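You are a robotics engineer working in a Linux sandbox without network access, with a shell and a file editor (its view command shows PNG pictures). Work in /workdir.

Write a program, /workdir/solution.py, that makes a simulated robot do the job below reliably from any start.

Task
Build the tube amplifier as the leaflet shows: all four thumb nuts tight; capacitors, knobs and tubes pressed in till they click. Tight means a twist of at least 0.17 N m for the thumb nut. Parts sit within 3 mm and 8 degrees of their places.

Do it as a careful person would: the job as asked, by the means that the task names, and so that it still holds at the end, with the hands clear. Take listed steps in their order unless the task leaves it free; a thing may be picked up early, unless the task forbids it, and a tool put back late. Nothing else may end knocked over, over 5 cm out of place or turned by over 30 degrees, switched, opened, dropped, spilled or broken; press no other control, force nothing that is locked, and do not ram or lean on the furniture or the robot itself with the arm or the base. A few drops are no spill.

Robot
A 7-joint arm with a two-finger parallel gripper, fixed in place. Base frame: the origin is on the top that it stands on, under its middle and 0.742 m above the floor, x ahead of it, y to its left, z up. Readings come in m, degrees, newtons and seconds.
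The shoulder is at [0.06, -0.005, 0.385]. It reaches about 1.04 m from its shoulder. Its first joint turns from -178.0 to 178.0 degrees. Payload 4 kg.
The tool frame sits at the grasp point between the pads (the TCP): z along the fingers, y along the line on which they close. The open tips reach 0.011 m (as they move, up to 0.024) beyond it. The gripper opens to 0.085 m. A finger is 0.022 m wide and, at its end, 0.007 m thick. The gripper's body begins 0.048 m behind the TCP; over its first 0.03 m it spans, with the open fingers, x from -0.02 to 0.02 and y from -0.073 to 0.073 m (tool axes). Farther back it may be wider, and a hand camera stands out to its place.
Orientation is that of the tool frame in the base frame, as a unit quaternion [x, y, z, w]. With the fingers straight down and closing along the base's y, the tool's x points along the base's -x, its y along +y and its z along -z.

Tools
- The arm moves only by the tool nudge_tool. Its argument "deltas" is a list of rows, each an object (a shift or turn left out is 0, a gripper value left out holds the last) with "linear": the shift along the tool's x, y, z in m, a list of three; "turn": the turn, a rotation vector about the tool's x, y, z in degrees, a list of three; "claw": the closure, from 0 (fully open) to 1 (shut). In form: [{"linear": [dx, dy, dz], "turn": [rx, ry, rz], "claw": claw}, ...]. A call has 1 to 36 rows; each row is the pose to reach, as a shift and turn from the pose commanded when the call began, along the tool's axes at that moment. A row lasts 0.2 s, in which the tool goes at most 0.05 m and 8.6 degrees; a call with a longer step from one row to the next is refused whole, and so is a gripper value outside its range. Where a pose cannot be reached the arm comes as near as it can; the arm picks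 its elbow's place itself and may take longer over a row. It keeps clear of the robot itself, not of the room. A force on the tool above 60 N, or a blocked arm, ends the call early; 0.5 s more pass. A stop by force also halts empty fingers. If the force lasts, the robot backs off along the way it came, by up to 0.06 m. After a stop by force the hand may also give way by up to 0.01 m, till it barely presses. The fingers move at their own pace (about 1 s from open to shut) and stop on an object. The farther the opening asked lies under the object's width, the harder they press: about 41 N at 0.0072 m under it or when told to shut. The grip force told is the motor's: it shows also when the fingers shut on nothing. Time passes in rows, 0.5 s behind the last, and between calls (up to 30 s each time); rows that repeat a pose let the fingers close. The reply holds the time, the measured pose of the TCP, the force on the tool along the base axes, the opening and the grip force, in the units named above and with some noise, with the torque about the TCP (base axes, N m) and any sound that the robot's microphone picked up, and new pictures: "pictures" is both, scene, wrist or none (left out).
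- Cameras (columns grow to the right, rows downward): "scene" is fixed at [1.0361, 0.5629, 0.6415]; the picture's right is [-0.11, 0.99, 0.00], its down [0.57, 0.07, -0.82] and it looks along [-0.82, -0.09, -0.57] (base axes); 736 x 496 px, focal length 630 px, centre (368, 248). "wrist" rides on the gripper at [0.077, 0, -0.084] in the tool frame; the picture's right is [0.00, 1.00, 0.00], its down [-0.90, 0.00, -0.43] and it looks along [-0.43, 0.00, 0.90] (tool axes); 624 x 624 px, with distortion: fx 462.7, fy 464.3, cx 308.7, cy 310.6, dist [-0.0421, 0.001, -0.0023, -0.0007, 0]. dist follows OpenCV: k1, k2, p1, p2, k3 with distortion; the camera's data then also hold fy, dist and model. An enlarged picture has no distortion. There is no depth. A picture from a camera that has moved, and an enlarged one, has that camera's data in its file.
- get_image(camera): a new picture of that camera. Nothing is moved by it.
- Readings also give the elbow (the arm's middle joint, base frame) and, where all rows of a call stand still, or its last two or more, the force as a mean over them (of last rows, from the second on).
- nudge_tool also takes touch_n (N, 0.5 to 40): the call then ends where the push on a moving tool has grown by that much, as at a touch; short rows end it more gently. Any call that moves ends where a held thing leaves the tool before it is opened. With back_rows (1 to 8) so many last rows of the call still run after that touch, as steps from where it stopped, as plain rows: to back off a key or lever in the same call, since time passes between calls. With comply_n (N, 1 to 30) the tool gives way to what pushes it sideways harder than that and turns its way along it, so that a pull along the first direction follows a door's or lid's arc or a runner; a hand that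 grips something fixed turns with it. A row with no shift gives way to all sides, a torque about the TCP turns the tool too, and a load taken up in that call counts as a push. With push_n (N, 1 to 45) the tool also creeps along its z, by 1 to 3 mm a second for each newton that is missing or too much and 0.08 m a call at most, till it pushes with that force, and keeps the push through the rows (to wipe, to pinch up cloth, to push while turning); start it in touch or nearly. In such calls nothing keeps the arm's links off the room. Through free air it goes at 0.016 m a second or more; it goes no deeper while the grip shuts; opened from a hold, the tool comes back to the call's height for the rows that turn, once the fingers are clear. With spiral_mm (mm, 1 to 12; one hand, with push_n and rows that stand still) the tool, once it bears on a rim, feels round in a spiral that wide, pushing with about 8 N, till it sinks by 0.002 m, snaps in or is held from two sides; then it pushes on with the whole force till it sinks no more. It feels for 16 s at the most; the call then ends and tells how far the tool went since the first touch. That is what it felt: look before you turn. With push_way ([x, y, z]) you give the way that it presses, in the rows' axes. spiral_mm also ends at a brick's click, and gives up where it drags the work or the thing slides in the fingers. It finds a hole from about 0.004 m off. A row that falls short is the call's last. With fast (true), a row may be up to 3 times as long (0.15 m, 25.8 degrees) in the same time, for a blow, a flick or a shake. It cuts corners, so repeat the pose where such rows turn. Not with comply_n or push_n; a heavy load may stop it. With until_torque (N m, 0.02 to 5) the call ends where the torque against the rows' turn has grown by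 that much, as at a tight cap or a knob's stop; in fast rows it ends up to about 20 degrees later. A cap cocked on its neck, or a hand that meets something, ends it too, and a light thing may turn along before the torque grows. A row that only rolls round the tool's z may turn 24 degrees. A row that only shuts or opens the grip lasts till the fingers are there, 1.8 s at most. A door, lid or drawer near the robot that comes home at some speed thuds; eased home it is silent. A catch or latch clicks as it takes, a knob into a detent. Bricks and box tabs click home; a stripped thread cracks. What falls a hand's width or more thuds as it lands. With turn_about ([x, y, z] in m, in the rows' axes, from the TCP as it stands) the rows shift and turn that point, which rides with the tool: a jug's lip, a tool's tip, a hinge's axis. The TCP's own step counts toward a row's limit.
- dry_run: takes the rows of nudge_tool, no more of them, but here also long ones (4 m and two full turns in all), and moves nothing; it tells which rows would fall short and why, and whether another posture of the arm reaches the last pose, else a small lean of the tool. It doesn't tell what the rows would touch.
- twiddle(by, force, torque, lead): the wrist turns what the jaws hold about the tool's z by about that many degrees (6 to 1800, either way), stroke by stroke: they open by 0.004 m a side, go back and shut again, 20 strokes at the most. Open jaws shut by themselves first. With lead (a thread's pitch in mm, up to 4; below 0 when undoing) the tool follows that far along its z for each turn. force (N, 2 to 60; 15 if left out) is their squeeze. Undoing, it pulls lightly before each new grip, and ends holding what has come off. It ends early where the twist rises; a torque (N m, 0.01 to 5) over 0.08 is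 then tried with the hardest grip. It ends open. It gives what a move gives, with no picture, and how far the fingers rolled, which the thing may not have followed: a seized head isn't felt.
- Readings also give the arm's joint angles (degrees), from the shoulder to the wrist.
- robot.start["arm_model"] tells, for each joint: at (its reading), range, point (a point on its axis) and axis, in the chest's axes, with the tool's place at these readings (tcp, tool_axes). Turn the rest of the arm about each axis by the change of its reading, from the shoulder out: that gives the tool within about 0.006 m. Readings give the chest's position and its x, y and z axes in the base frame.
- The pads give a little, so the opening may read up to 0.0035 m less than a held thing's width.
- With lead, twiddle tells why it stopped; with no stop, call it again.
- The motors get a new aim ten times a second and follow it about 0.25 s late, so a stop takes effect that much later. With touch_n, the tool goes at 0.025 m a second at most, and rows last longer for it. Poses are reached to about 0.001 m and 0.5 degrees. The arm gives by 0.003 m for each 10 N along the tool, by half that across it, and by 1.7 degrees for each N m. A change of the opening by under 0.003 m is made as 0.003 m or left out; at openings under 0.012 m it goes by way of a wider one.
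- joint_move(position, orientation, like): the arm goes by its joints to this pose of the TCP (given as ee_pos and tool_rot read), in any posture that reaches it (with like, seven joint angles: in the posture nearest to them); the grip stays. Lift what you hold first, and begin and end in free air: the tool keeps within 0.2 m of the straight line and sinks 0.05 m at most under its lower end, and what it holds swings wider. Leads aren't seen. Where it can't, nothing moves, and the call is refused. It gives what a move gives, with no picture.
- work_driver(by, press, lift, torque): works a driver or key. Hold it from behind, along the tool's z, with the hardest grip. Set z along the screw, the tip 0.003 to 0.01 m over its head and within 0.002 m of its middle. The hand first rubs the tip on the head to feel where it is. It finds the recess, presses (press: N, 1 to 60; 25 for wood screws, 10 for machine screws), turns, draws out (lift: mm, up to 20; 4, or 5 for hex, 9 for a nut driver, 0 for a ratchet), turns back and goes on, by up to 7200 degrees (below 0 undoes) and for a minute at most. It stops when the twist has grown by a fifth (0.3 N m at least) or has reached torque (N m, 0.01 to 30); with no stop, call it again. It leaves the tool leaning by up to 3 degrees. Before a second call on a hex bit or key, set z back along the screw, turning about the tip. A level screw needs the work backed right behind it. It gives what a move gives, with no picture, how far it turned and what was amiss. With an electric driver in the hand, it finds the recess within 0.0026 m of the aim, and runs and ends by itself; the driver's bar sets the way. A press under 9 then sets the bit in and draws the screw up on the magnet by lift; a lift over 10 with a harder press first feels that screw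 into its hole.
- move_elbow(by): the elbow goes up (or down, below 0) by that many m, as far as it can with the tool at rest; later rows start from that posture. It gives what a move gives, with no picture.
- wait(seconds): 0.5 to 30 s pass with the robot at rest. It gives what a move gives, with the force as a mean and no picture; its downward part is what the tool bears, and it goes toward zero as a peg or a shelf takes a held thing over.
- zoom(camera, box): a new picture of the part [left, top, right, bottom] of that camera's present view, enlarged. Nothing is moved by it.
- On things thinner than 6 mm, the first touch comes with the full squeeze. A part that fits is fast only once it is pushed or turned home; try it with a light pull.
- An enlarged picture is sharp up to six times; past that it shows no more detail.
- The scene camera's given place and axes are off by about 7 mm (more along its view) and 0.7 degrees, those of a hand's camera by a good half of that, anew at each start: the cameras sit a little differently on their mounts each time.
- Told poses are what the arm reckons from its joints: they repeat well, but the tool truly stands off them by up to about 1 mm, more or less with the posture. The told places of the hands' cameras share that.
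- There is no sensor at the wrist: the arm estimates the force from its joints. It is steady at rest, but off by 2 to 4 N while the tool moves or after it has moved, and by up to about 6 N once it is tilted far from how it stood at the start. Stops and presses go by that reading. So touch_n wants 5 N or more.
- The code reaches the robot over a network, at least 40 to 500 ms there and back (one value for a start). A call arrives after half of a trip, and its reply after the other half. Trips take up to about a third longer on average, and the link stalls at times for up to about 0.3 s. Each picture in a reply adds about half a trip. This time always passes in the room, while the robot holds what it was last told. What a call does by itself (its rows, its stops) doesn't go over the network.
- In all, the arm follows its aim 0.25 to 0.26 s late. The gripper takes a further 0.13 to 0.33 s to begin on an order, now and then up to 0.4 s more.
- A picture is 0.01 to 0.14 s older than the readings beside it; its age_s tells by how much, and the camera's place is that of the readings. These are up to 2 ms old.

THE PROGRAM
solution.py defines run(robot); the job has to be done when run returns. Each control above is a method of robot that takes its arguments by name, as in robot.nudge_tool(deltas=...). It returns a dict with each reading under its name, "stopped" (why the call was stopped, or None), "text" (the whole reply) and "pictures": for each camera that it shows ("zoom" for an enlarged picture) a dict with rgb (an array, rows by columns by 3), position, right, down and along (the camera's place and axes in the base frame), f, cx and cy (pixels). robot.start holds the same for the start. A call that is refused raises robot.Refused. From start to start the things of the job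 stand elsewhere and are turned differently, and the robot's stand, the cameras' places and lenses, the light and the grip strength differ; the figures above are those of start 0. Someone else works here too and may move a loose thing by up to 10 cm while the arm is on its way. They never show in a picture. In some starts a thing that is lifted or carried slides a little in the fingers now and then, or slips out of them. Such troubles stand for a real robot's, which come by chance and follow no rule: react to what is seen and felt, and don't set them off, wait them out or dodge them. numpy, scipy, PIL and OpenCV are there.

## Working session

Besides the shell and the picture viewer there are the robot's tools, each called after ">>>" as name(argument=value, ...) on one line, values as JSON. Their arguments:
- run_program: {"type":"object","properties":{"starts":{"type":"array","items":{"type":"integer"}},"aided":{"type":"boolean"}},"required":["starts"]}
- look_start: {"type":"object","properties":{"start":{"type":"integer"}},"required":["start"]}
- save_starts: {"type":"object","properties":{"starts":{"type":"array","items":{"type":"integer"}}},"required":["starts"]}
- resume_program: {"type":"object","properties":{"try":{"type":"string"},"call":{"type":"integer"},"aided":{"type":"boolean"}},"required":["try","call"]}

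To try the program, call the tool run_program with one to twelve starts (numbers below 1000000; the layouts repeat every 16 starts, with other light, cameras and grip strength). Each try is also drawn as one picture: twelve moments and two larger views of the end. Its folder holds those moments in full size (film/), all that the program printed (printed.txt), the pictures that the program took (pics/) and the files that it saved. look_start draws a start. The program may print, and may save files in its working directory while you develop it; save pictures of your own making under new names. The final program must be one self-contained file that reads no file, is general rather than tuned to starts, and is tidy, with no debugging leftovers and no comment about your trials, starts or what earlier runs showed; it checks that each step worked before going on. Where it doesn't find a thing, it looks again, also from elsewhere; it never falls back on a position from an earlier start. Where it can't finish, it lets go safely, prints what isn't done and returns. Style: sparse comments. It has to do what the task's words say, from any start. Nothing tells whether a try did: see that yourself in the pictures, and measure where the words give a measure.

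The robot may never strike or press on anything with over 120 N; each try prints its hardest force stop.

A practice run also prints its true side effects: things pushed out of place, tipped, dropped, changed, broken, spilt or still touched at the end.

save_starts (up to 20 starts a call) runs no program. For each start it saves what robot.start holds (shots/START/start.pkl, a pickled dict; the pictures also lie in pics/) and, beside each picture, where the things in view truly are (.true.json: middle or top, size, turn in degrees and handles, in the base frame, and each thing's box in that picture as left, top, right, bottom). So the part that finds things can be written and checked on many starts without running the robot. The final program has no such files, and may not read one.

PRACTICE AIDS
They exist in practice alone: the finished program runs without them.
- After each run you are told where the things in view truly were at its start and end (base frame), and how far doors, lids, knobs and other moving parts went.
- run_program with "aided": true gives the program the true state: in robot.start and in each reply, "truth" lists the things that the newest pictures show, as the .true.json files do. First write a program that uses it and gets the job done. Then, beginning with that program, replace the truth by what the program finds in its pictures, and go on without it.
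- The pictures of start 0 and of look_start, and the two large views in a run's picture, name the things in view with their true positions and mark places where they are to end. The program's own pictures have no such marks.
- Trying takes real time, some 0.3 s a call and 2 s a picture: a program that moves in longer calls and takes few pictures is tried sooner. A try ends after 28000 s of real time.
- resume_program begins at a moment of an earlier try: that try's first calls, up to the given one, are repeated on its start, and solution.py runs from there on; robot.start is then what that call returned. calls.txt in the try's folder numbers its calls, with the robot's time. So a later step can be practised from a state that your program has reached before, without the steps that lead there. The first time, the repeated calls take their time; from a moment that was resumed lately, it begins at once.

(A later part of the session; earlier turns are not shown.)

```bash
cd /workdir; cat src/30_bench.py src/33_spot.py src/45_survey.py
```

```text
# ---------------------------------------------------------------- moving and looking

class Thing:
    def __init__(self, shape, T):
        self.shape, self.T = shape, T
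        self.fitted, self.failed, self.rest = shape is PLINTH, [], None

    @property
    def solids(self):
        return placed(self.shape.solids, self.T)


class Bench:
    """What is known of the workbench, and the arm's ways over it."""

    def __init__(self, robot):
        self.robot, self.arm = robot, Arm(robot)
        self.held, self.grip = None, None
        self.forget()

    def forget(self):
        self.mount, self.mat, self.palette = None, None, None
        self.things = []
        self.unknown = [block(0, 0, 3000, 3000, -100, 90)]

    def obstacles(self, *without):
        solids = STAND + ([] if self.mat is None else placed([TABLE, *MAT.solids, *FITTINGS], self.mat))
        return solids + [solid for thing in self.things if thing not in (self.held, *without) for solid in thing.solids]

    def loose(self, shape):
        return [thing for thing in self.things if thing.shape is shape and not thing.fitted]

    def missing(self, shape):
        return COUNTS[shape] - sum(thing.shape is shape for thing in self.things)

    def on_plinth(self, thing):
        plinth = self.things[0].solids[0]
        return plinth.distance(apply(thing.T, thing.shape.skin) * [1, 1, 0] + plinth.T[2, 3] * Z).min() < 0

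    def built(self):
        return [thing for thing in self.things if thing.fitted]

    def ground(self, points):
        """The height of the highest flat top under each point."""
        slabs = placed([*MAT.solids, HOLDER], self.mat) + [
            thing.solids[0] for thing in self.things if thing is not self.held and not isinstance(thing.shape, Round)]
        heights = np.full(np.shape(points)[:-1], self.mat[2, 3] + TABLE_TOP)
        for slab in slabs:
            over = slab.distance(points * [1, 1, 0] + slab.T[2, 3] * Z) < 0
            heights = np.where(over, np.maximum(heights, slab.T[2, 3] + slab.half[2]), heights)
        return heights

    def levels(self, point, radius):
        return np.unique(self.ground(point + grid(radius, radius, 8)).round(2))

    def body(self, gap=None):
        """The hand and what it holds, as spheres."""
        spheres = hand_spheres(self.arm.gap if gap is None else gap)
        if self.held:
            spheres = np.concatenate([spheres, as_spheres(apply(self.grip, self.held.shape.skin))])
        return spheres

    def routes(self, goal, gap):
        """Ways to goal, as the poses to rise to and to sink from, whose first and last legs are free."""
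        arm, solids = self.arm, self.obstacles() + self.unknown
        for sideways, height in itertools.product((0, 70), (120, 170, 230, 320, 420)):
            stops = []
            for T, body in ((arm.aim, self.body()), (goal, self.body(gap))):
                top = arm.raised(T, height, sideways)
                room = clearance(np.array([T, *arm.line(T, top, 10)]), body, solids, 15)
                if room.min() >= room[0] - 1:
                    stops.append(top)
            if len(stops) == 2:
                yield stops

    def travel(self, goal, gap=None, beyond=None):
        """Goes to goal through free air, into a posture from which the arm can go on to beyond."""
        arm, solids = self.arm, self.obstacles() + self.unknown
        if norm((arm.aim - arm.pose)[:3, 3]) > 2.5:
            arm.aim = arm.pose
        beyond = goal if beyond is None else beyond
        body, ideal = np.concatenate([self.body(), self.body(gap)]), arm.posture(beyond)

        def path(*stops):
            return np.concatenate([arm.line(a, b, 12, 4) for a, b in zip(stops, stops[1:])])

        def usable(q):
            elbows = arm.shoulder + arm.upper * (rot(q[:, :1] * Z) @ rot(q[:, 1:2] * Y))[..., 2]
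            return (np.all((q > np.minimum(PASSING_SPAN[0], q[0] - 3)) & (q < np.maximum(PASSING_SPAN[1], q[0] + 3)))
                    and all(solid.distance(elbows).min() > 65 for solid in solids if solid not in STAND))

        for rise, sink in self.routes(goal, gap):
            if clearance(path(rise, sink), body, solids, 15).min() >= 15:
                q = arm.track(arm.joints, path(arm.aim, rise, sink, goal, beyond))
                if usable(q) and strain(q[-1]) < min(strain(ideal) + 1, 100):
                    self.foreseen = q[-1]  #D
                    return self.glide([rise, sink, goal], gap)
        for rise, sink in self.routes(goal, gap):
            up, down = arm.track(arm.joints, path(arm.aim, rise)), arm.track(ideal, path(beyond, goal, sink))
            if usable(up) and usable(down) and (postures := self.joint_way(up[-1], down[-1], body, solids)):
                print('  JOINTS', len(postures), ideal.round(), end=' ')  #D
                self.glide([rise])
                with contextlib.suppress(self.robot.Refused):
                    for q in postures:
                        if arm.by_joints(sink if q is postures[-1] else arm.links(q)[0], q):
                            raise Trouble("the arm was stopped on its way")
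                    return self.glide([sink, sink, goal], gap)
                print('REFUSED')  #D
        R.note('noway', goal=goal, gap=gap, beyond=beyond); save(self, f'noway{R.n}')  #D
        raise Trouble("there is no free way")

    def joint_way(self, start, goal, body, solids):
        """Postures by which the joints get from start to goal, if need be with the arm drawn up midway."""
        detours = itertools.product((0, -25, 25), (-15, -30, -45), [0], (0, -25, -50), [0], [0], [0])
        for middle in [[], *([(start + goal) / 2 + detour] for detour in sorted(detours, key=norm))]:
            legs = list(zip([start, *middle], [*middle, goal]))
            swept = np.array([self.arm.links(q)[0] for a, b in legs for q in np.linspace(a, b, 40)])
            if all(strain(q) < 100 for q in middle) and clearance(swept, body, solids, 35).min() >= 35:
                return [q for a, b in legs for q in np.linspace(a, b, int(np.abs(b - a)[:6].max() / 80) + 2)[1:]]
        return []

    def glide(self, stops, gap=None):
        """Runs straight from stop to stop; the fingers move between the first two."""
        arm, poses, gaps = self.arm, [], []
        for k, (a, b) in enumerate(zip([arm.aim, *stops], stops)):
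            leg = [] if np.allclose(a, b) else [a] * bool(poses) + list(arm.line(a, b))
            if k == 1 and gap is not None and abs(gap - arm.gap) > 2:
                leg += [b] * int(3 + abs(gap - arm.gap) / 17 - len(leg))
            poses += leg
            gaps += [gap if k else None] * len(leg)
        stopped = arm.follow(poses, gaps)
        if stopped:
            raise Trouble(f"the arm stopped on its way ({stopped})")

    def viewpoints(self, point, distance, wanted, wide, without):
        """Tool poses from which the camera sees the point from about the wanted side, the best first."""
        arm, wanted = self.arm, unit(wanted)
        leans = [0 * X] + [lean * rot(side * Z) @ X for lean in (10, 20, 32, 45) for side in range(0, 360, 45)]
        sides = rot(swing(Z, wanted)) @ rot(leans)
        slants = [(0, 0), (6, 0)] if wide else list(itertools.product((-3, 9, 20), (-16, 0, 16)))
        rays = rot([[up, across, 0] for up, across in slants])
        rolls = rot(np.arange(0, 360, 20)[:, None] * Z) @ DOWN
        cameras = sides[:, None, None] @ rolls[:, None] @ np.swapaxes(rays, 1, 2)
        eyes = point + distance * sides[:, None, None, :, 2]
        cameras = pose(eyes, cameras).reshape(-1, 4, 4)
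        poses = cameras @ inverse(LENS)
        q = arm.posture(poses)
        cost = (angle_between(cameras[:, :3, 3] - point, wanted) / 6 + norm(q - arm.joints) / 80 + 1.5 * strain(q)
                + angle_between(poses[:, :3, 2], -Z) / 60)
        poses = poses[np.argsort(cost)[:np.sum(cost < 100)]]
        solids = self.obstacles() + self.unknown
        screens = [solid for solid in self.obstacles(*without) if solid.distance(point) > 1]
        for first in range(0, len(poses), 40):
            some = poses[first:first + 40]
            free = clearance(some, self.body(None if self.held else OPEN), solids) > 18
            yield from some[free & ~hidden(point, (some @ LENS)[:, :3, 3], screens)]

    def picture(self, point=None, half=None):
        """A picture from the hand's camera: all that it sees, or half mm round a point."""
        size = np.array(self.robot.start["pictures"]["wrist"]["rgb"].shape[1::-1])
        mount = np.eye(4) if self.mount is None else self.mount
        low, span = np.zeros(2), size
        if half:
            whole = View(self.robot.start["pictures"]["wrist"], mount)
            local = apply(inverse(self.arm.pose @ LENS @ mount), point)
            span = np.clip(2 * half * whole.focal[0] / local[2], size / 6, size)
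            low = np.clip(whole.pixels(local) - span / 2, 0, size - span)
        box = np.round(np.r_[low, low + span]).astype(int).tolist()
        view = View(self.robot.zoom(camera="wrist", box=box)["pictures"]["zoom"], mount)
        view.tool = view.told @ inverse(LENS)
        view.blinds = placed(hand_blinds(self.arm.gap), view.tool)
        for solid in view.blinds:
            view.cover(solid.corners(10 if self.mount is None else 1))
        return view

    def look(self, point, distance, wanted=Z, half=None, without=()):
        for goal in itertools.islice(self.viewpoints(point, distance, wanted, half is None, without), 0, 30, 10):
            try:
                self.travel(goal, None if self.held else OPEN)
                return self.picture(point, half)
            except Trouble as trouble:  #D
                print('look', trouble)  #D
            except Trouble:
                continue
        raise Trouble("no place to look from")


SURE = {CAPACITOR: 0.5, NUT: 0.6, KNOB: 0.6, TUBE: 0.47, SPACER: 0.6}


def blobs(bench, views, shape, atop):
    """Points where the views show a patch of a part's colour, the clearest first; atop includes the big parts."""
    points = apply(bench.mat, grid(590, 375, 2) - 58 * Y)
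    points[..., 2] = bench.ground(points) + min(shape.half, 12)
    votes, count = np.zeros((2, *points.shape[:2]), np.float32)
    screens = STAND[:3] + placed(SCREENS, bench.mat) + [
        solid for thing in bench.things for solid in thing.solids if solid.half[0] < 50 or not atop]
    narrow, hole, long = (2 * int(size) + 1 for size in (shape.radius / 4, 3 * (shape is CAPACITOR), 7 + shape.half / 2))
    for view in views:
        view = view.without(screens)
        pixels = view.project(points)
        looks = [bench.palette.likeness(like, view.soft(1)) for like in ((TUBE, PLATE) if shape is TUBE else (shape,))]
        vote = sample(np.max(looks, axis=0), pixels) * view.shows(pixels)
        votes += cv2.morphologyEx(vote, cv2.MORPH_CLOSE, np.ones((hole, hole)))
        count += view.shows(pixels)
    share = np.minimum(votes / (count + 0.3), 1)
    share -= np.max([cv2.morphologyEx(share, cv2.MORPH_OPEN, np.ones(line)) for line in ((1, long), (long, 1))], axis=0)
    blobs.map = np.dstack([share, share, count == 0])  #D
    share = cv2.morphologyEx(share, cv2.MORPH_OPEN, np.ones((narrow, narrow)))
    strength = cv2.GaussianBlur(share, (0, 0), (shape.radius + shape.half) / 8)
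    peaks = (strength == ndimage.maximum_filter(strength, 9)) & (strength > 0.06)
    found = list(points[peaks][np.argsort(-strength[peaks])])
    return [apply(bench.mat, [x, y, 20]) for x, y in HOLES if shape is TUBE] + found


def match_near(bench, views, shape, point, radius, without=()):
    others = [solid for solid in bench.obstacles(*without) if solid.distance(point) < 250]
    showing = [view for view in views if view.shows(view.project(point + grid(8, 8, 8))).all()
               and not hidden(point[None] + 8 * Z, view.eye, others)[0]]
    if not showing:
        return 0.0, None
    showing.sort(key=lambda view: norm(view.eye - point))
    levels = bench.levels(point, radius + shape.half + 10)
    if shape is TUBE and placed([HOLDER], bench.mat)[0].distance(point) < 40:
        levels = np.r_[levels, bench.mat[2, 3] + 2.7]
    hints = [thing.T for thing in without if abs(thing.T[2, 2]) < 0.98]
    return match_part(showing[:3], bench.palette, shape, point, radius, levels, others, hints)


def match_slab(bench, views, shape, point, half, without=(), tilted=False):
    """The pose of a big part whose foot is about level with the point, and the share of its outline that shows."""
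    def test(view):
        return bench.palette.likeness(shape, view.soft(1.5))

    slab = shape.solids[0]
    top, size = (slab.T[2, 3] + slab.half[2]) * Z, 2 * slab.half[:2]
    others = [] if bench.unknown else bench.obstacles(*without)
    spread = [8, 8, 12 * (bench.mount is None or tilted), 5 * tilted, 5 * tilted, 3]
    screens, best = placed(SCREENS, bench.mat), (pose(point), 0.0)
    for _ in range(3 * bool(views)):
        left = [view.without(screens) for view in views]
        T, _ = find_rectangle(left, test, size, pose(point + top, bench.mat[:3, :3]), half, placed([OVER_TABLE], bench.mat))
        T = (tilt_rectangle(left, test, size, T) if tilted else T) @ pose(-top)
        fits = [fit_pose(views, shape, T @ turned(angle * Z), spread, [7, 5, 3, 2, 1.5], others)
                for angle in (0, 180)[:1 if shape is PLINTH else 2]]
        best = max(best, *fits, key=lambda fit: fit[1])
        if best[1] > 0.6:
            break
        screens += placed([slab], T)
    return best


def close_views(bench, point, half, sides, without=(), distance=250):
    """Enlarged views of a point, from those of the sides that the camera gets to."""
    views, sides = [], list(sides)
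    while sides:
        eye = (bench.arm.pose @ LENS)[:3, 3]
        side = sides.pop(int(np.argmin(angle_between(np.array(sides), eye - point))))
        with contextlib.suppress(Trouble):
            views.append(bench.look(point, distance, side, half, without))
    return views


def flanks(bench, point):
    across = np.cross(Z, unit((point - bench.arm.shoulder) * [1, 1, 0]))
    return [Z + 0.45 * across, Z - 0.45 * across]


def taken(bench, T):
    return any(solid.distance(T[:3, 3]) < 3 for thing in bench.things for solid in thing.solids)


def add_parts(bench, views, shape, atop=False):
    """Adds the parts of this kind that the views show to the known things; doubtful ones get a close look."""
    radius, sure, doubtful = 12 - shape.core, SURE[shape], []
    for point in blobs(bench, views, shape, atop)[:bench.missing(shape) + 9]:
        if bench.missing(shape):
            score, T = match_near(bench, views, shape, point, radius)
            if score > sure and not taken(bench, T):
                print('S', shape.name, round(score, 2), where(bench, T))  #D
                bench.things.append(Thing(shape, T))
            elif score > 0.45 * sure:
                doubtful.append((score, T))
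    for score, T in sorted(doubtful, key=lambda one: -one[0]):
        if bench.missing(shape) and not taken(bench, T):
            print('S?', shape.name, round(score, 2), end=' ')  #D
            close = close_views(bench, T[:3, 3], 60, flanks(bench, T[:3, 3]))
            score, T = match_near(bench, close, shape, apply(T, shape.core * Z), radius)
            if score > 0.7 * sure and not taken(bench, T):
                bench.things.append(Thing(shape, T))
            print(round(score, 2), T is not None and where(bench, T))  #D


# ---------------------------------------------------------------- surveying

def find_mat(bench):
    views = [View(bench.robot.start["pictures"]["scene"], np.eye(4))]
    for bearing in (45, 20, 65, 0):
        spot = bench.arm.shoulder * [1, 1, 0] + rot(bearing * Z) @ X * 520
        for _ in range(3):
            views.append(bench.look(spot, 640))
            T, share = find_rectangle(views, blue_sheet, (840, 320), pose([300, 300, 4]), 900)
            if share < 0.4:
                break
            if norm(T[:3, 3] - spot) < 50 and share > 0.75:
                bench.mat = T if T[:3, 1] @ (T[:3, 3] - bench.arm.shoulder) > 0 else T @ turned(180 * Z)
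                bench.palette = Palette(views[1:], bench.mat)
                return
            spot = T[:3, 3]
    raise Trouble("the mat is not to be seen")


def fit_mount(views, T, mount, reaches, fingers):
    """Refines the camera's mount and the board's pose together; with the open fingers in view, the lens too."""
    def changed(x):
        lens = np.eye(3) + np.array([[x[12], 0, x[13]], [0, x[12], x[14]], [0, 0, 0]]) / 100
        return nudged(mount, x[6:]) @ pose(rotation=lens)

    points, tangents = pad_edges(OPEN)
    sights = []
    for view in views:
        view.remount(mount)
        sights.append((view, *seen_outline(view, BOARD, T),
                       lambda x, told=view.told: inverse(told @ changed(x)) @ nudged(T, x)))
        if fingers:
            sights.append((view, points, tangents, lambda x: inverse(LENS @ changed(x))))
    x, share = fit_edges(sights, [9, 9, 0 if fingers else 9, 0, 0, 3, 9, 9, 9, 1, 1, 1] + [0.3 * fingers] * 3, reaches)
    for view in views:
        view.remount(changed(x))
    return nudged(T, x), changed(x), share


def match_fingers(views, mount, distance=280):
    """Of the mounts that see the same at that distance, the one that lays the pads' edges best on the pictures."""
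    shifts = np.array(list(itertools.product(*[np.arange(-4, 4.1, 0.4)] * 2, np.arange(-6, 6.1, 0.6))))
    zooms = np.eye(3) - shifts[:, 2, None, None] / distance * np.diag(Z)
    mounts = mount @ pose(shifts, rot(np.degrees(np.cross(shifts, Z) / distance)) @ zooms)
    points, tangents = pad_edges(OPEN)
    back = inverse(LENS @ mounts)
    start, end = (views[0].pixels(p @ np.swapaxes(back[:, :3, :3], 1, 2) + back[:, None, :3, 3])
                  for p in (points, points + tangents))
    across = unit(end - start)[..., ::-1] * [1, -1]
    steps = [norm(sample(view.soft(1), start + across) - sample(view.soft(1), start - across)) for view in views]
    return mounts[np.sqrt(steps).sum((0, 2)).argmax()]


def refine_mount(views, T, mount):
    T, mount, _ = fit_mount(views, T, match_fingers(views, mount), [1.5, 1, 0.7], True)
    return fit_mount(views, T, mount, [0.7, 0.5], True)


def calibrate(bench, turn):
    """Finds how the hand's camera truly sits, from views of the board; returns the board's pose and the views."""
    for spot in ((-230, 40), (0, 0), (250, 0), (-100, -220), (200, -220)):
        views = [bench.look(apply(bench.mat, [*spot, 0]), 420)]
        T, share = match_slab(bench, views, BOARD, bench.mat[:3, 3], 600)
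        if share > 0.7:
            break
    seen = [T[:3, 3]]
    for lean, side, distance in ((0, 0, 240), (28, -110, 300), (25, -10, 270), (20, 60, 300), (25, 180, 260)):
        views.append(bench.look(T[:3, 3], distance, bench.mat[:3, :3] @ rot((side + turn) * Z) @ rot(lean * Y) @ Z))
        T, share = match_slab(bench, views[-1:], BOARD, T[:3, 3], 240)
        if share < 0.7:
            raise Trouble("the board is not to be seen")
        seen.append(T[:3, 3])
    slopes = np.concatenate([np.c_[np.eye(3), -view.told[:3, :3]] for view in views])
    x = np.linalg.lstsq(slopes, np.concatenate(seen), rcond=None)[0]
    T, mount = pose(x[:3], T[:3, :3]), pose(x[3:])
    for reaches in ([5, 4, 3], [2, 1.5, 1]):
        T, mount, share = fit_mount(views, T, mount, reaches, False)
    if share < 0.7:
        raise Trouble("the views of the board do not agree")
    bench.mount = mount
    return T, views


def feel_height(bench):
    """Touches a free spot with the finger tips; returns how much higher it is than it looked."""
    arm, spot = bench.arm, free_spots(bench, 1)[0]
    tool = pose(spot + tip_reach(0) * Z, rot(heading(arm.shoulder - spot) * Z) @ DOWN)
    bench.travel(shifted(tool, 35 * Z), 0)
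    touched = (arm.follow(arm.line(arm.aim, shifted(tool, 7 * Z), 5), touch_n=8)
               or arm.follow(arm.line(arm.aim, shifted(tool, -10 * Z), 0.7), touch_n=6))
    rise = arm.pose[2, 3] - tool[2, 3]
    print('touch', round(rise, 1))  #D
    arm.follow(arm.line(arm.aim, shifted(tool, 45 * Z), 15))
    if not touched or abs(rise) > 7:
        raise Trouble("the bench is not where it looked to be")
    return rise


def overview(bench):
    spots = [(-270, 40), (-200, -200), (30, -250), (300, -250), (380, -30), (340, 200), (90, 110), (-90, 110), (60, -80)]
    views = []
    for x, y in spots:
        with contextlib.suppress(Trouble):
            views.append(bench.look(apply(bench.mat, [x, y, 0]), 400))
    return views


def find_things(bench, views):
    bench.mat, _ = find_rectangle(views, blue_sheet, (840, 320), bench.mat, 520)
    bench.mat, _ = fit_pose(views, MAT, bench.mat, [9, 9, 0, 0, 0, 2], [14, 10, 6, 4, 2])
    bench.palette = Palette(views, bench.mat)
    for shape in (PLINTH, BOARD, PLATE):
        T, share = match_slab(bench, views, shape, bench.mat[:3, 3], 580)
        print('S', shape.name, round(share, 2), where(bench, T))  #D
        if share < 0.4:
            raise Trouble(f"the {shape.name} is not to be seen")
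        bench.things.append(Thing(shape, T))
    for shape in COUNTS:
        add_parts(bench, views, shape)
    bench.unknown = []


def survey(bench, attempt):
    """Finds the mat, the camera's mount, the height of the bench and all things on it."""
    bench.forget()
    find_mat(bench)
    board, board_views = calibrate(bench, 25 * attempt)
    bench.mat[2, 3] = board[2, 3]
    views = overview(bench)
    for reaches in ([6, 4, 3], [2, 1.5, 1]):
        board, bench.mount, _ = fit_mount(board_views + views, board, bench.mount, reaches, False)
    board, bench.mount, _ = refine_mount(board_views + views, board, bench.mount)
    bench.mat[2, 3] = board[2, 3]
    find_things(bench, views)
    rise = feel_height(bench) * Z
    _, bench.mount, share = refine_mount(board_views + views, shifted(board, rise), bench.mount @ pose(-rise))
    print('mount', bench.mount[:3, 3], share)  #D
    bench.mat = shifted(bench.mat, rise)
    for thing in bench.things:
        thing.T, _ = fit_pose(views, thing.shape, shifted(thing.T, rise), [2, 2, 0, 0, 0, 1], [3, 2],
                              bench.obstacles(thing))
```

```bash
cd /workdir; cat src/40_planning.py
```

```text
# ---------------------------------------------------------------- planning

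Move = collections.namedtuple("Move", "cost pitch width gap grip take leave")
BACK = pose(-45 * Z)
LIFT = 16 * Z
PITCHES = (0, 10, 20, 30, 35, 45, 55, 60, 75, 90, 105, 120, 135, 150)


def grips(shape, pitch):
    """Ways to hold a thing across its handle with the hand pitched against it: costs and poses in the tool frame."""
    middle, half, tip = shape.handle.T[:3, 3], shape.handle.half[2] - 1, tip_reach(2 * shape.handle.half[0])
    line = middle + np.linspace(-half, half, 40)[:, None] * Z
    found = []
    for along, bite, side in itertools.product(np.linspace(-1, 1, 3) * (half - 6) if half > 8 else [0],
                                               (1, 2, 3, 4, 5, 7, 9, 12), (-8, -4, 0, 4, 8) if pitch else [0]):
        grip = pose([side, 0, tip - bite], rot(pitch * Y) @ DOWN @ rot(90 * Z)) @ pose(-middle - along * Z)
        x, _, z = apply(grip, line).T
        touching = (np.abs(x) < 10.5) & (z < tip - 0.5)
        length = touching.mean() * 2 * half
        if length > min(half, 8) and not (shape is TUBE and touching[0]):
            inset = np.mean(tip - z[touching])
            found.append((3 * max(1 - length / min(2 * half, 18), 0) + 5 / inset + max(inset - 11, 0) / 4
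                          + (x[touching].mean() / 7) ** 2 + along * (shape is TUBE) / 20, grip))
    return tuple(map(np.array, zip(*found)))


def grip_families(shape, steepest):
    """Groups of like grips, as (pitch, width, costs, poses in the tool frame)."""
    handle = shape.handle
    for pitch in sorted({way * pitch for way in (-1, 1) for pitch in PITCHES if pitch <= steepest}, key=abs):
        costs, held = grips(shape, pitch)
        for turn in {BOARD: (0, 180), PLATE: (0, 90, 180, 270)}.get(shape, [0]):
            yield pitch, 2 * handle.half[0], costs, held @ handle.T @ turned(turn * Z) @ inverse(handle.T)
    for way in (-90, 90) * (steepest == 180):
        bites = np.array([0.8, 0.5, 0.3]) * shape.radius
        yield 90, 2 * shape.half, 6 + 5 / bites, pose((tip_reach(2 * shape.half) - bites[:, None]) * Z, rot(way * X))


def reach_cost(arm, tools):
    """How awkward it is to work at these tool poses."""
    lean = angle_between(tools[..., :3, 2], -Z)
    stops = (tools, shifted(tools, 3 * LIFT), tools @ BACK, arm.raised(tools @ BACK, 150, 60))
    return (np.max([strain(arm.posture(T)) for T in stops], axis=0)
            + (lean / 50) ** 2 + 100 * (lean > 80) + 2 * np.abs(tools[..., 2, 1]))


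def room_cost(tools, gaps, solids, rise, back=BACK):
    """How cramped it is to come, grip and go at these tool poses; 100 where the hand does not fit."""
    hand = np.concatenate([hand_spheres(gap) for gap in gaps])
    fingers, rest = hand[hand[:, 3] < 5], hand[hand[:, 3] >= 5]
    cost, behind = np.zeros(len(tools)), tools @ back
    for part, stop in ((fingers[fingers[:, 2] > fingers[:, 2].max() - 3], tools), (rest, tools), (fingers, tools),
                       (fingers, 0.7 * tools + 0.3 * behind), (fingers, behind), (rest, behind),
                       (rest, shifted(tools, rise)), (rest, shifted(behind, LIFT))):
        least, enough = (3, 14) if part is rest else (1, 2.5)
        left = cost < 100
        room = clearance(stop[left], part, solids, enough)
        cost[left] = np.maximum(cost[left], np.where(room < least, 100, 1.5 * (enough - room) / (enough - least)))
    return cost


def plan_move(bench, thing, places, steepest=180, pitch_cost=0.0, skew=0):
    """The best way to take a thing and leave it at one of the places, or None.

    With skew, the closing fingers turn the thing by that angle.
    """
    arm, shape, solids = bench.arm, thing.shape, bench.obstacles(thing)
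    starts, spins = [thing.T], np.eye(4)[None]
    if isinstance(shape, Round):
        axis = thing.T[:3, 2]
        pivots = [Z, -Z] if abs(axis[2]) < 0.5 else rot(np.arange(0, 360, 45)[:, None] * Z) @ X
        axes = list(rot(skew * np.array(pivots)) @ axis) if skew else [axis]
        axes += [-axis for axis in axes if shape is SPACER and axis[2] < 0.8]
        starts = [pose(thing.T[:3, 3], rot(heading(axis) * Z) @ rot(angle_between(axis, Z) * Y)) for axis in axes]
        spins = turned(np.arange(0, 360, 10)[:, None] * Z)
    ends = [np.concatenate([T @ spins for T in poses]) for poses in (starts, places)]
    best = Move(50, *[None] * 6)
    for pitch, width, costs, held in grip_families(shape, steepest):
        gaps = np.minimum([width + 10 + skew, width + 8], OPEN)
        total = costs + pitch_cost * abs(pitch) + thing.failed.count((width, pitch)) * 2
        rough = [reach_cost(arm, end @ inverse(held[costs.argmin()])) for end in ends]
        chosen = []
        for end, gap, reach, rise, later in zip(ends, gaps, rough, (LIFT, 3 * LIFT), (rough[1].min(), 0)):
            tools = end @ inverse(held)[:, None]
            left = total[:, None] + reach + later < best.cost
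            extra = np.full(left.shape, 100.0)
            if left.any():
                extra[left] = room_cost(tools[left], (gap, width), solids, rise)
                extra[extra < 100] += reach_cost(arm, tools[extra < 100])
            total = total + extra.min(1)
            chosen.append(tools[np.arange(len(held)), extra.argmin(1)])
        k = total.argmin()
        if total[k] < best.cost:
            best = Move(total[k], pitch, width, gaps[0], held[k], chosen[0][k], chosen[1][k])
    return best if best.width else None


def free_spots(bench, count, without=()):
    """Points on the mat or the table, in easy reach, with room round them and well in from the table's edge."""
    local = (grid(440, 220, 20) - 80 * Y).reshape(-1, 3)
    points = apply(bench.mat, local)
    around = bench.ground(points[:, None] + grid(40, 40, 20).reshape(-1, 3))
    points[:, 2] = around.max(1)
    fixed = bench.obstacles(*without)
    room = np.min([solid.distance(points + 6 * Z) for solid in fixed if solid.half[0] < 400], axis=0)
    out = (points - bench.arm.shoulder)[:, :2]
    cost = (np.abs(norm(out) - 600) / 4 + 3 * np.maximum(heading(out) - 70, 0) - np.minimum(room, 90)
            + np.maximum(-240 - local[:, 1], 0) / 2 + 1000 * ((np.ptp(around, axis=1) > 1) | (room < 30) | (norm(out) > 690)))
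    found = []
    for _ in range(count):
        found.append(points[cost.argmin()])
        cost += 100 * (norm(points - found[-1]) < 90)
    return found


def plan_regrasp(bench, thing):
    """A move that leaves a part where it is easier to take: upright, about to tip upright, or else on its side."""
    arm, shape, spots = bench.arm, thing.shape, free_spots(bench, 5, [thing])

    def resting(tilt, sides, count):
        turns = [(spot, rot((heading(arm.shoulder - spot) + side) * Z) @ rot(tilt * Y))
                 for spot in spots[:count] for side in sides]
        return np.array([pose(spot + shape.depth(R[:, 2]) * Z, R) for spot, R in turns])

    lying = resting(92 if shape is TUBE else 90, range(-100, 101, 25), 5)
    costs, held = grips(shape, 55)
    tools = lying @ turned(np.array([[[90]], [[-90]]]) * Z) @ inverse(held[costs.argmin()])
    tools = np.where(tools[0, :, 2:3, 2:3] < 0, tools[0], tools[1])
    later = reach_cost(arm, tools) + room_cost(shifted(tools, LIFT), [OPEN], bench.obstacles(thing), LIFT)
    choices = [(resting(0, [0], 3), 90)] * (shape is not TUBE)
    choices += [(resting(30, (120, 180, 240), 2), 90)] * (shape in (NUT, KNOB)) + [(lying[np.argsort(later)[:8]], 180)]
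    for skew in (0, 20, 35, 50) if abs(thing.T[2, 2]) < 0.5 else (0, 10):
        for places, steepest in choices:
            if move := plan_move(bench, thing, places, steepest - skew, skew=skew):
                return move
    return None


def leanings(step, rolls):
    leans = itertools.product(range(0, 360, step), (4, 20, 35, 47, 57, 66, 73, 79), rolls)
    side, lean, roll = np.array(list(leans)).T[..., None]
    return rot(side * Z) @ rot(lean * Y) @ DOWN @ rot(roll * Z)


def tips_at(points, turns, gap, finger=0):
    """Tool poses that have the lowest edge or corner of both finger tips, or of one, at the points."""
    low = np.clip(-3 * turns[..., 2, :], -1, 1) * [11, 3.75 if finger else gap / 2 + 7.5, 0]
    return (pose(points, turns) @ pose(-low - [0, finger * (gap / 2 + 3.75), tip_reach(gap)])).reshape(-1, 4, 4)


def pockets(bench, thing, solids):
    """Places round a part where the hand could grip it: their points, closing lines and the skew that they allow."""
    arm, shape, centre, axis = bench.arm, thing.shape, thing.T[:3, 3], thing.T[:3, 2]
    points = np.r_[centre[:2], bench.ground(centre) + 4] + grid(120, 120, 15).reshape(-1, 3)
    points = points[clearance(pose(points), as_spheres(rim(0, 0, shape.radius, 0)[0]), solids) > 0]
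    turns, found = leanings(12, (-20, 0, 20, 180)), []
    for skew in (0, 35)[:1 + (abs(axis[2]) < 0.5)]:
        gap = 2 * shape.radius + 10 + skew
        tools = arm.within_reach(tips_at(points[:, None] - 2 * Z, turns, gap))
        tools = np.random.default_rng(0).permutation(tools)[:30000]
        tools = tools[room_cost(tools, [gap], solids, LIFT) < 100]
        tools = tools[reach_cost(arm, tools) < 100]
        found.append((tools[:, :3, 3] + tip_reach(gap) * tools[:, :3, 2], tools[:, :3, 1], np.full(len(tools), skew)))
    return [np.concatenate(column) for column in zip(*found)]


def remoteness(T, points, lines, skews):
    """How far a part at T has to be shifted and turned to get into the nearest few of these pockets."""
    turn = np.maximum(np.abs(90 - angle_between(lines, T[:3, 2])) - skews, 0)
    return np.sort(np.r_[np.hypot(norm((points - T[:3, 3])[:, :2]), 0.8 * turn), np.full(60, 200)])[:60].mean()


def pushed(T, along, shift):
    """About where a part gets to if the point that far along its axis is pushed by the shift."""
    axis = T[:3, 2] * [1, 1, 0]
    spin = np.cross(axis, shift) * along / (400 + along ** 2)
    return nudged(T, np.r_[shift - np.cross(spin, along * axis), np.degrees(spin)])


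def strokes(arm, thing, pushes, gap, finger, solids):
    """For each push the best way to make it with a finger tip: its cost and the tool's first pose."""
    shape, centre, axis = thing.shape, thing.T[:3, 3], thing.T[:3, 2]
    below, above, hand = shape.depth(axis), shape.depth(-axis), hand_spheres(gap)
    tip = hand[(hand[:, 2] > tip_reach(gap) - 16) & (finger * hand[:, 1] >= 0)]
    turns = leanings(4, range(0, 360, 45))
    tools = tips_at(centre + above * Z, turns, gap, finger)
    rough = (strain(arm.posture(shifted(tools, 15 * unit(arm.shoulder - centre)))) + turns[:, 2, 2]
             - clearance(tools, hand, solids, 12))
    turns = turns[np.argsort(rough + np.random.default_rng(len(thing.failed)).uniform(0, 3, len(rough)))[:150]]
    for along, shift in pushes:
        way = unit(shift)
        rolls = abs(axis[2]) < 0.4 and abs(axis @ way) < 0.3
        points = [centre + along * axis * [1, 1, 0] - back * way + height * Z
                  for back in range(3, int(shape.depth(np.array([1, 0, abs(axis @ way)]))) + 15, 4)
                  for height in (2.5 - below, 0, above - 5, above - 2)]
        tools = arm.within_reach(tips_at(np.array(points)[:, None], turns, gap, finger))
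        before, after = (clearance(shifted(tools, ahead * way), tip, thing.solids) for ahead in (0, 5))
        square = (before - after) / 5
        fits = (before > -2.5) & (after < 0) & ((before > 2) & (square > 0.6) | rolls & (square > -0.1))
        bite = -clearance(shifted(tools, 10 * way), tip[tip[:, 3] == 0], thing.solids)
        cost = np.where(fits, 10 * (1 - square) + (before < 2) + 3 * np.maximum(4.5 - bite, 0), 100.0)
        for stop in (tools, shifted(tools, shift), shifted(tools, shift / 2)):
            cost[cost < 100] += room_cost(stop[cost < 100], [gap], solids, 3 * LIFT, np.eye(4))
            cost[cost < 100] += reach_cost(arm, stop[cost < 100])
        yield min(zip(cost, tools), key=lambda one: one[0], default=(100, None))


def plan_shove(bench, thing):
    """A push that gets a part nearer to where it can be gripped: opening, tool pose, point pushed and shift."""
    arm, shape = bench.arm, thing.shape
    solids = [solid for solid in bench.obstacles(thing) if solid.distance(thing.T[:3, 3]) < 400]
    goals, gains, pushes, found = pockets(bench, thing, solids), [], [], []
    for along, side in itertools.product((-22, -10, 0, 10, 22) if shape is TUBE else [0], range(0, 360, 15)):
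        path = np.linspace(0, 40 * rot((heading(thing.T[:3, 2]) + side) * Z) @ X, 9)
        poses = np.array([pushed(thing.T, along, 0.75 * shift) for shift in path])
        room = clearance(shifted(poses, 3 * Z), as_spheres(shape.skin), solids)
        far = [remoteness(T, *goals) for T in poses[:np.cumprod(room > min(room[0], 1) - 0.5).sum()]]
        if far[0] - min(far) > 1.5:
            gains.append(far[0] - min(far))
            pushes.append((along, path[max(np.argmin(far), 3)]))
    for gap, finger in ((0, 0), (OPEN, 1), (OPEN, -1)):
        for gain, (along, shift), (cost, tool) in zip(gains, pushes, strokes(arm, thing, pushes, gap, finger, solids)):
            if cost < 100:
                found.append((cost - gain + 3 * thing.failed.count((gap, along)), gap, tool, along, shift))
    print('   strokes', len(goals[0]), round(remoteness(thing.T, *goals)), len(pushes), [(round(c), round(g), a, round(norm(s)), round(heading(s) - heading(bench.mat[:3, 0]))) for c, g, t, a, s in sorted(found, key=lambda one: one[0])[:3]])  #D
    if not found:
        raise Trouble(f"the hand does not get at the {shape.name}")
    return min(found, key=lambda one: one[0])[1:]
```

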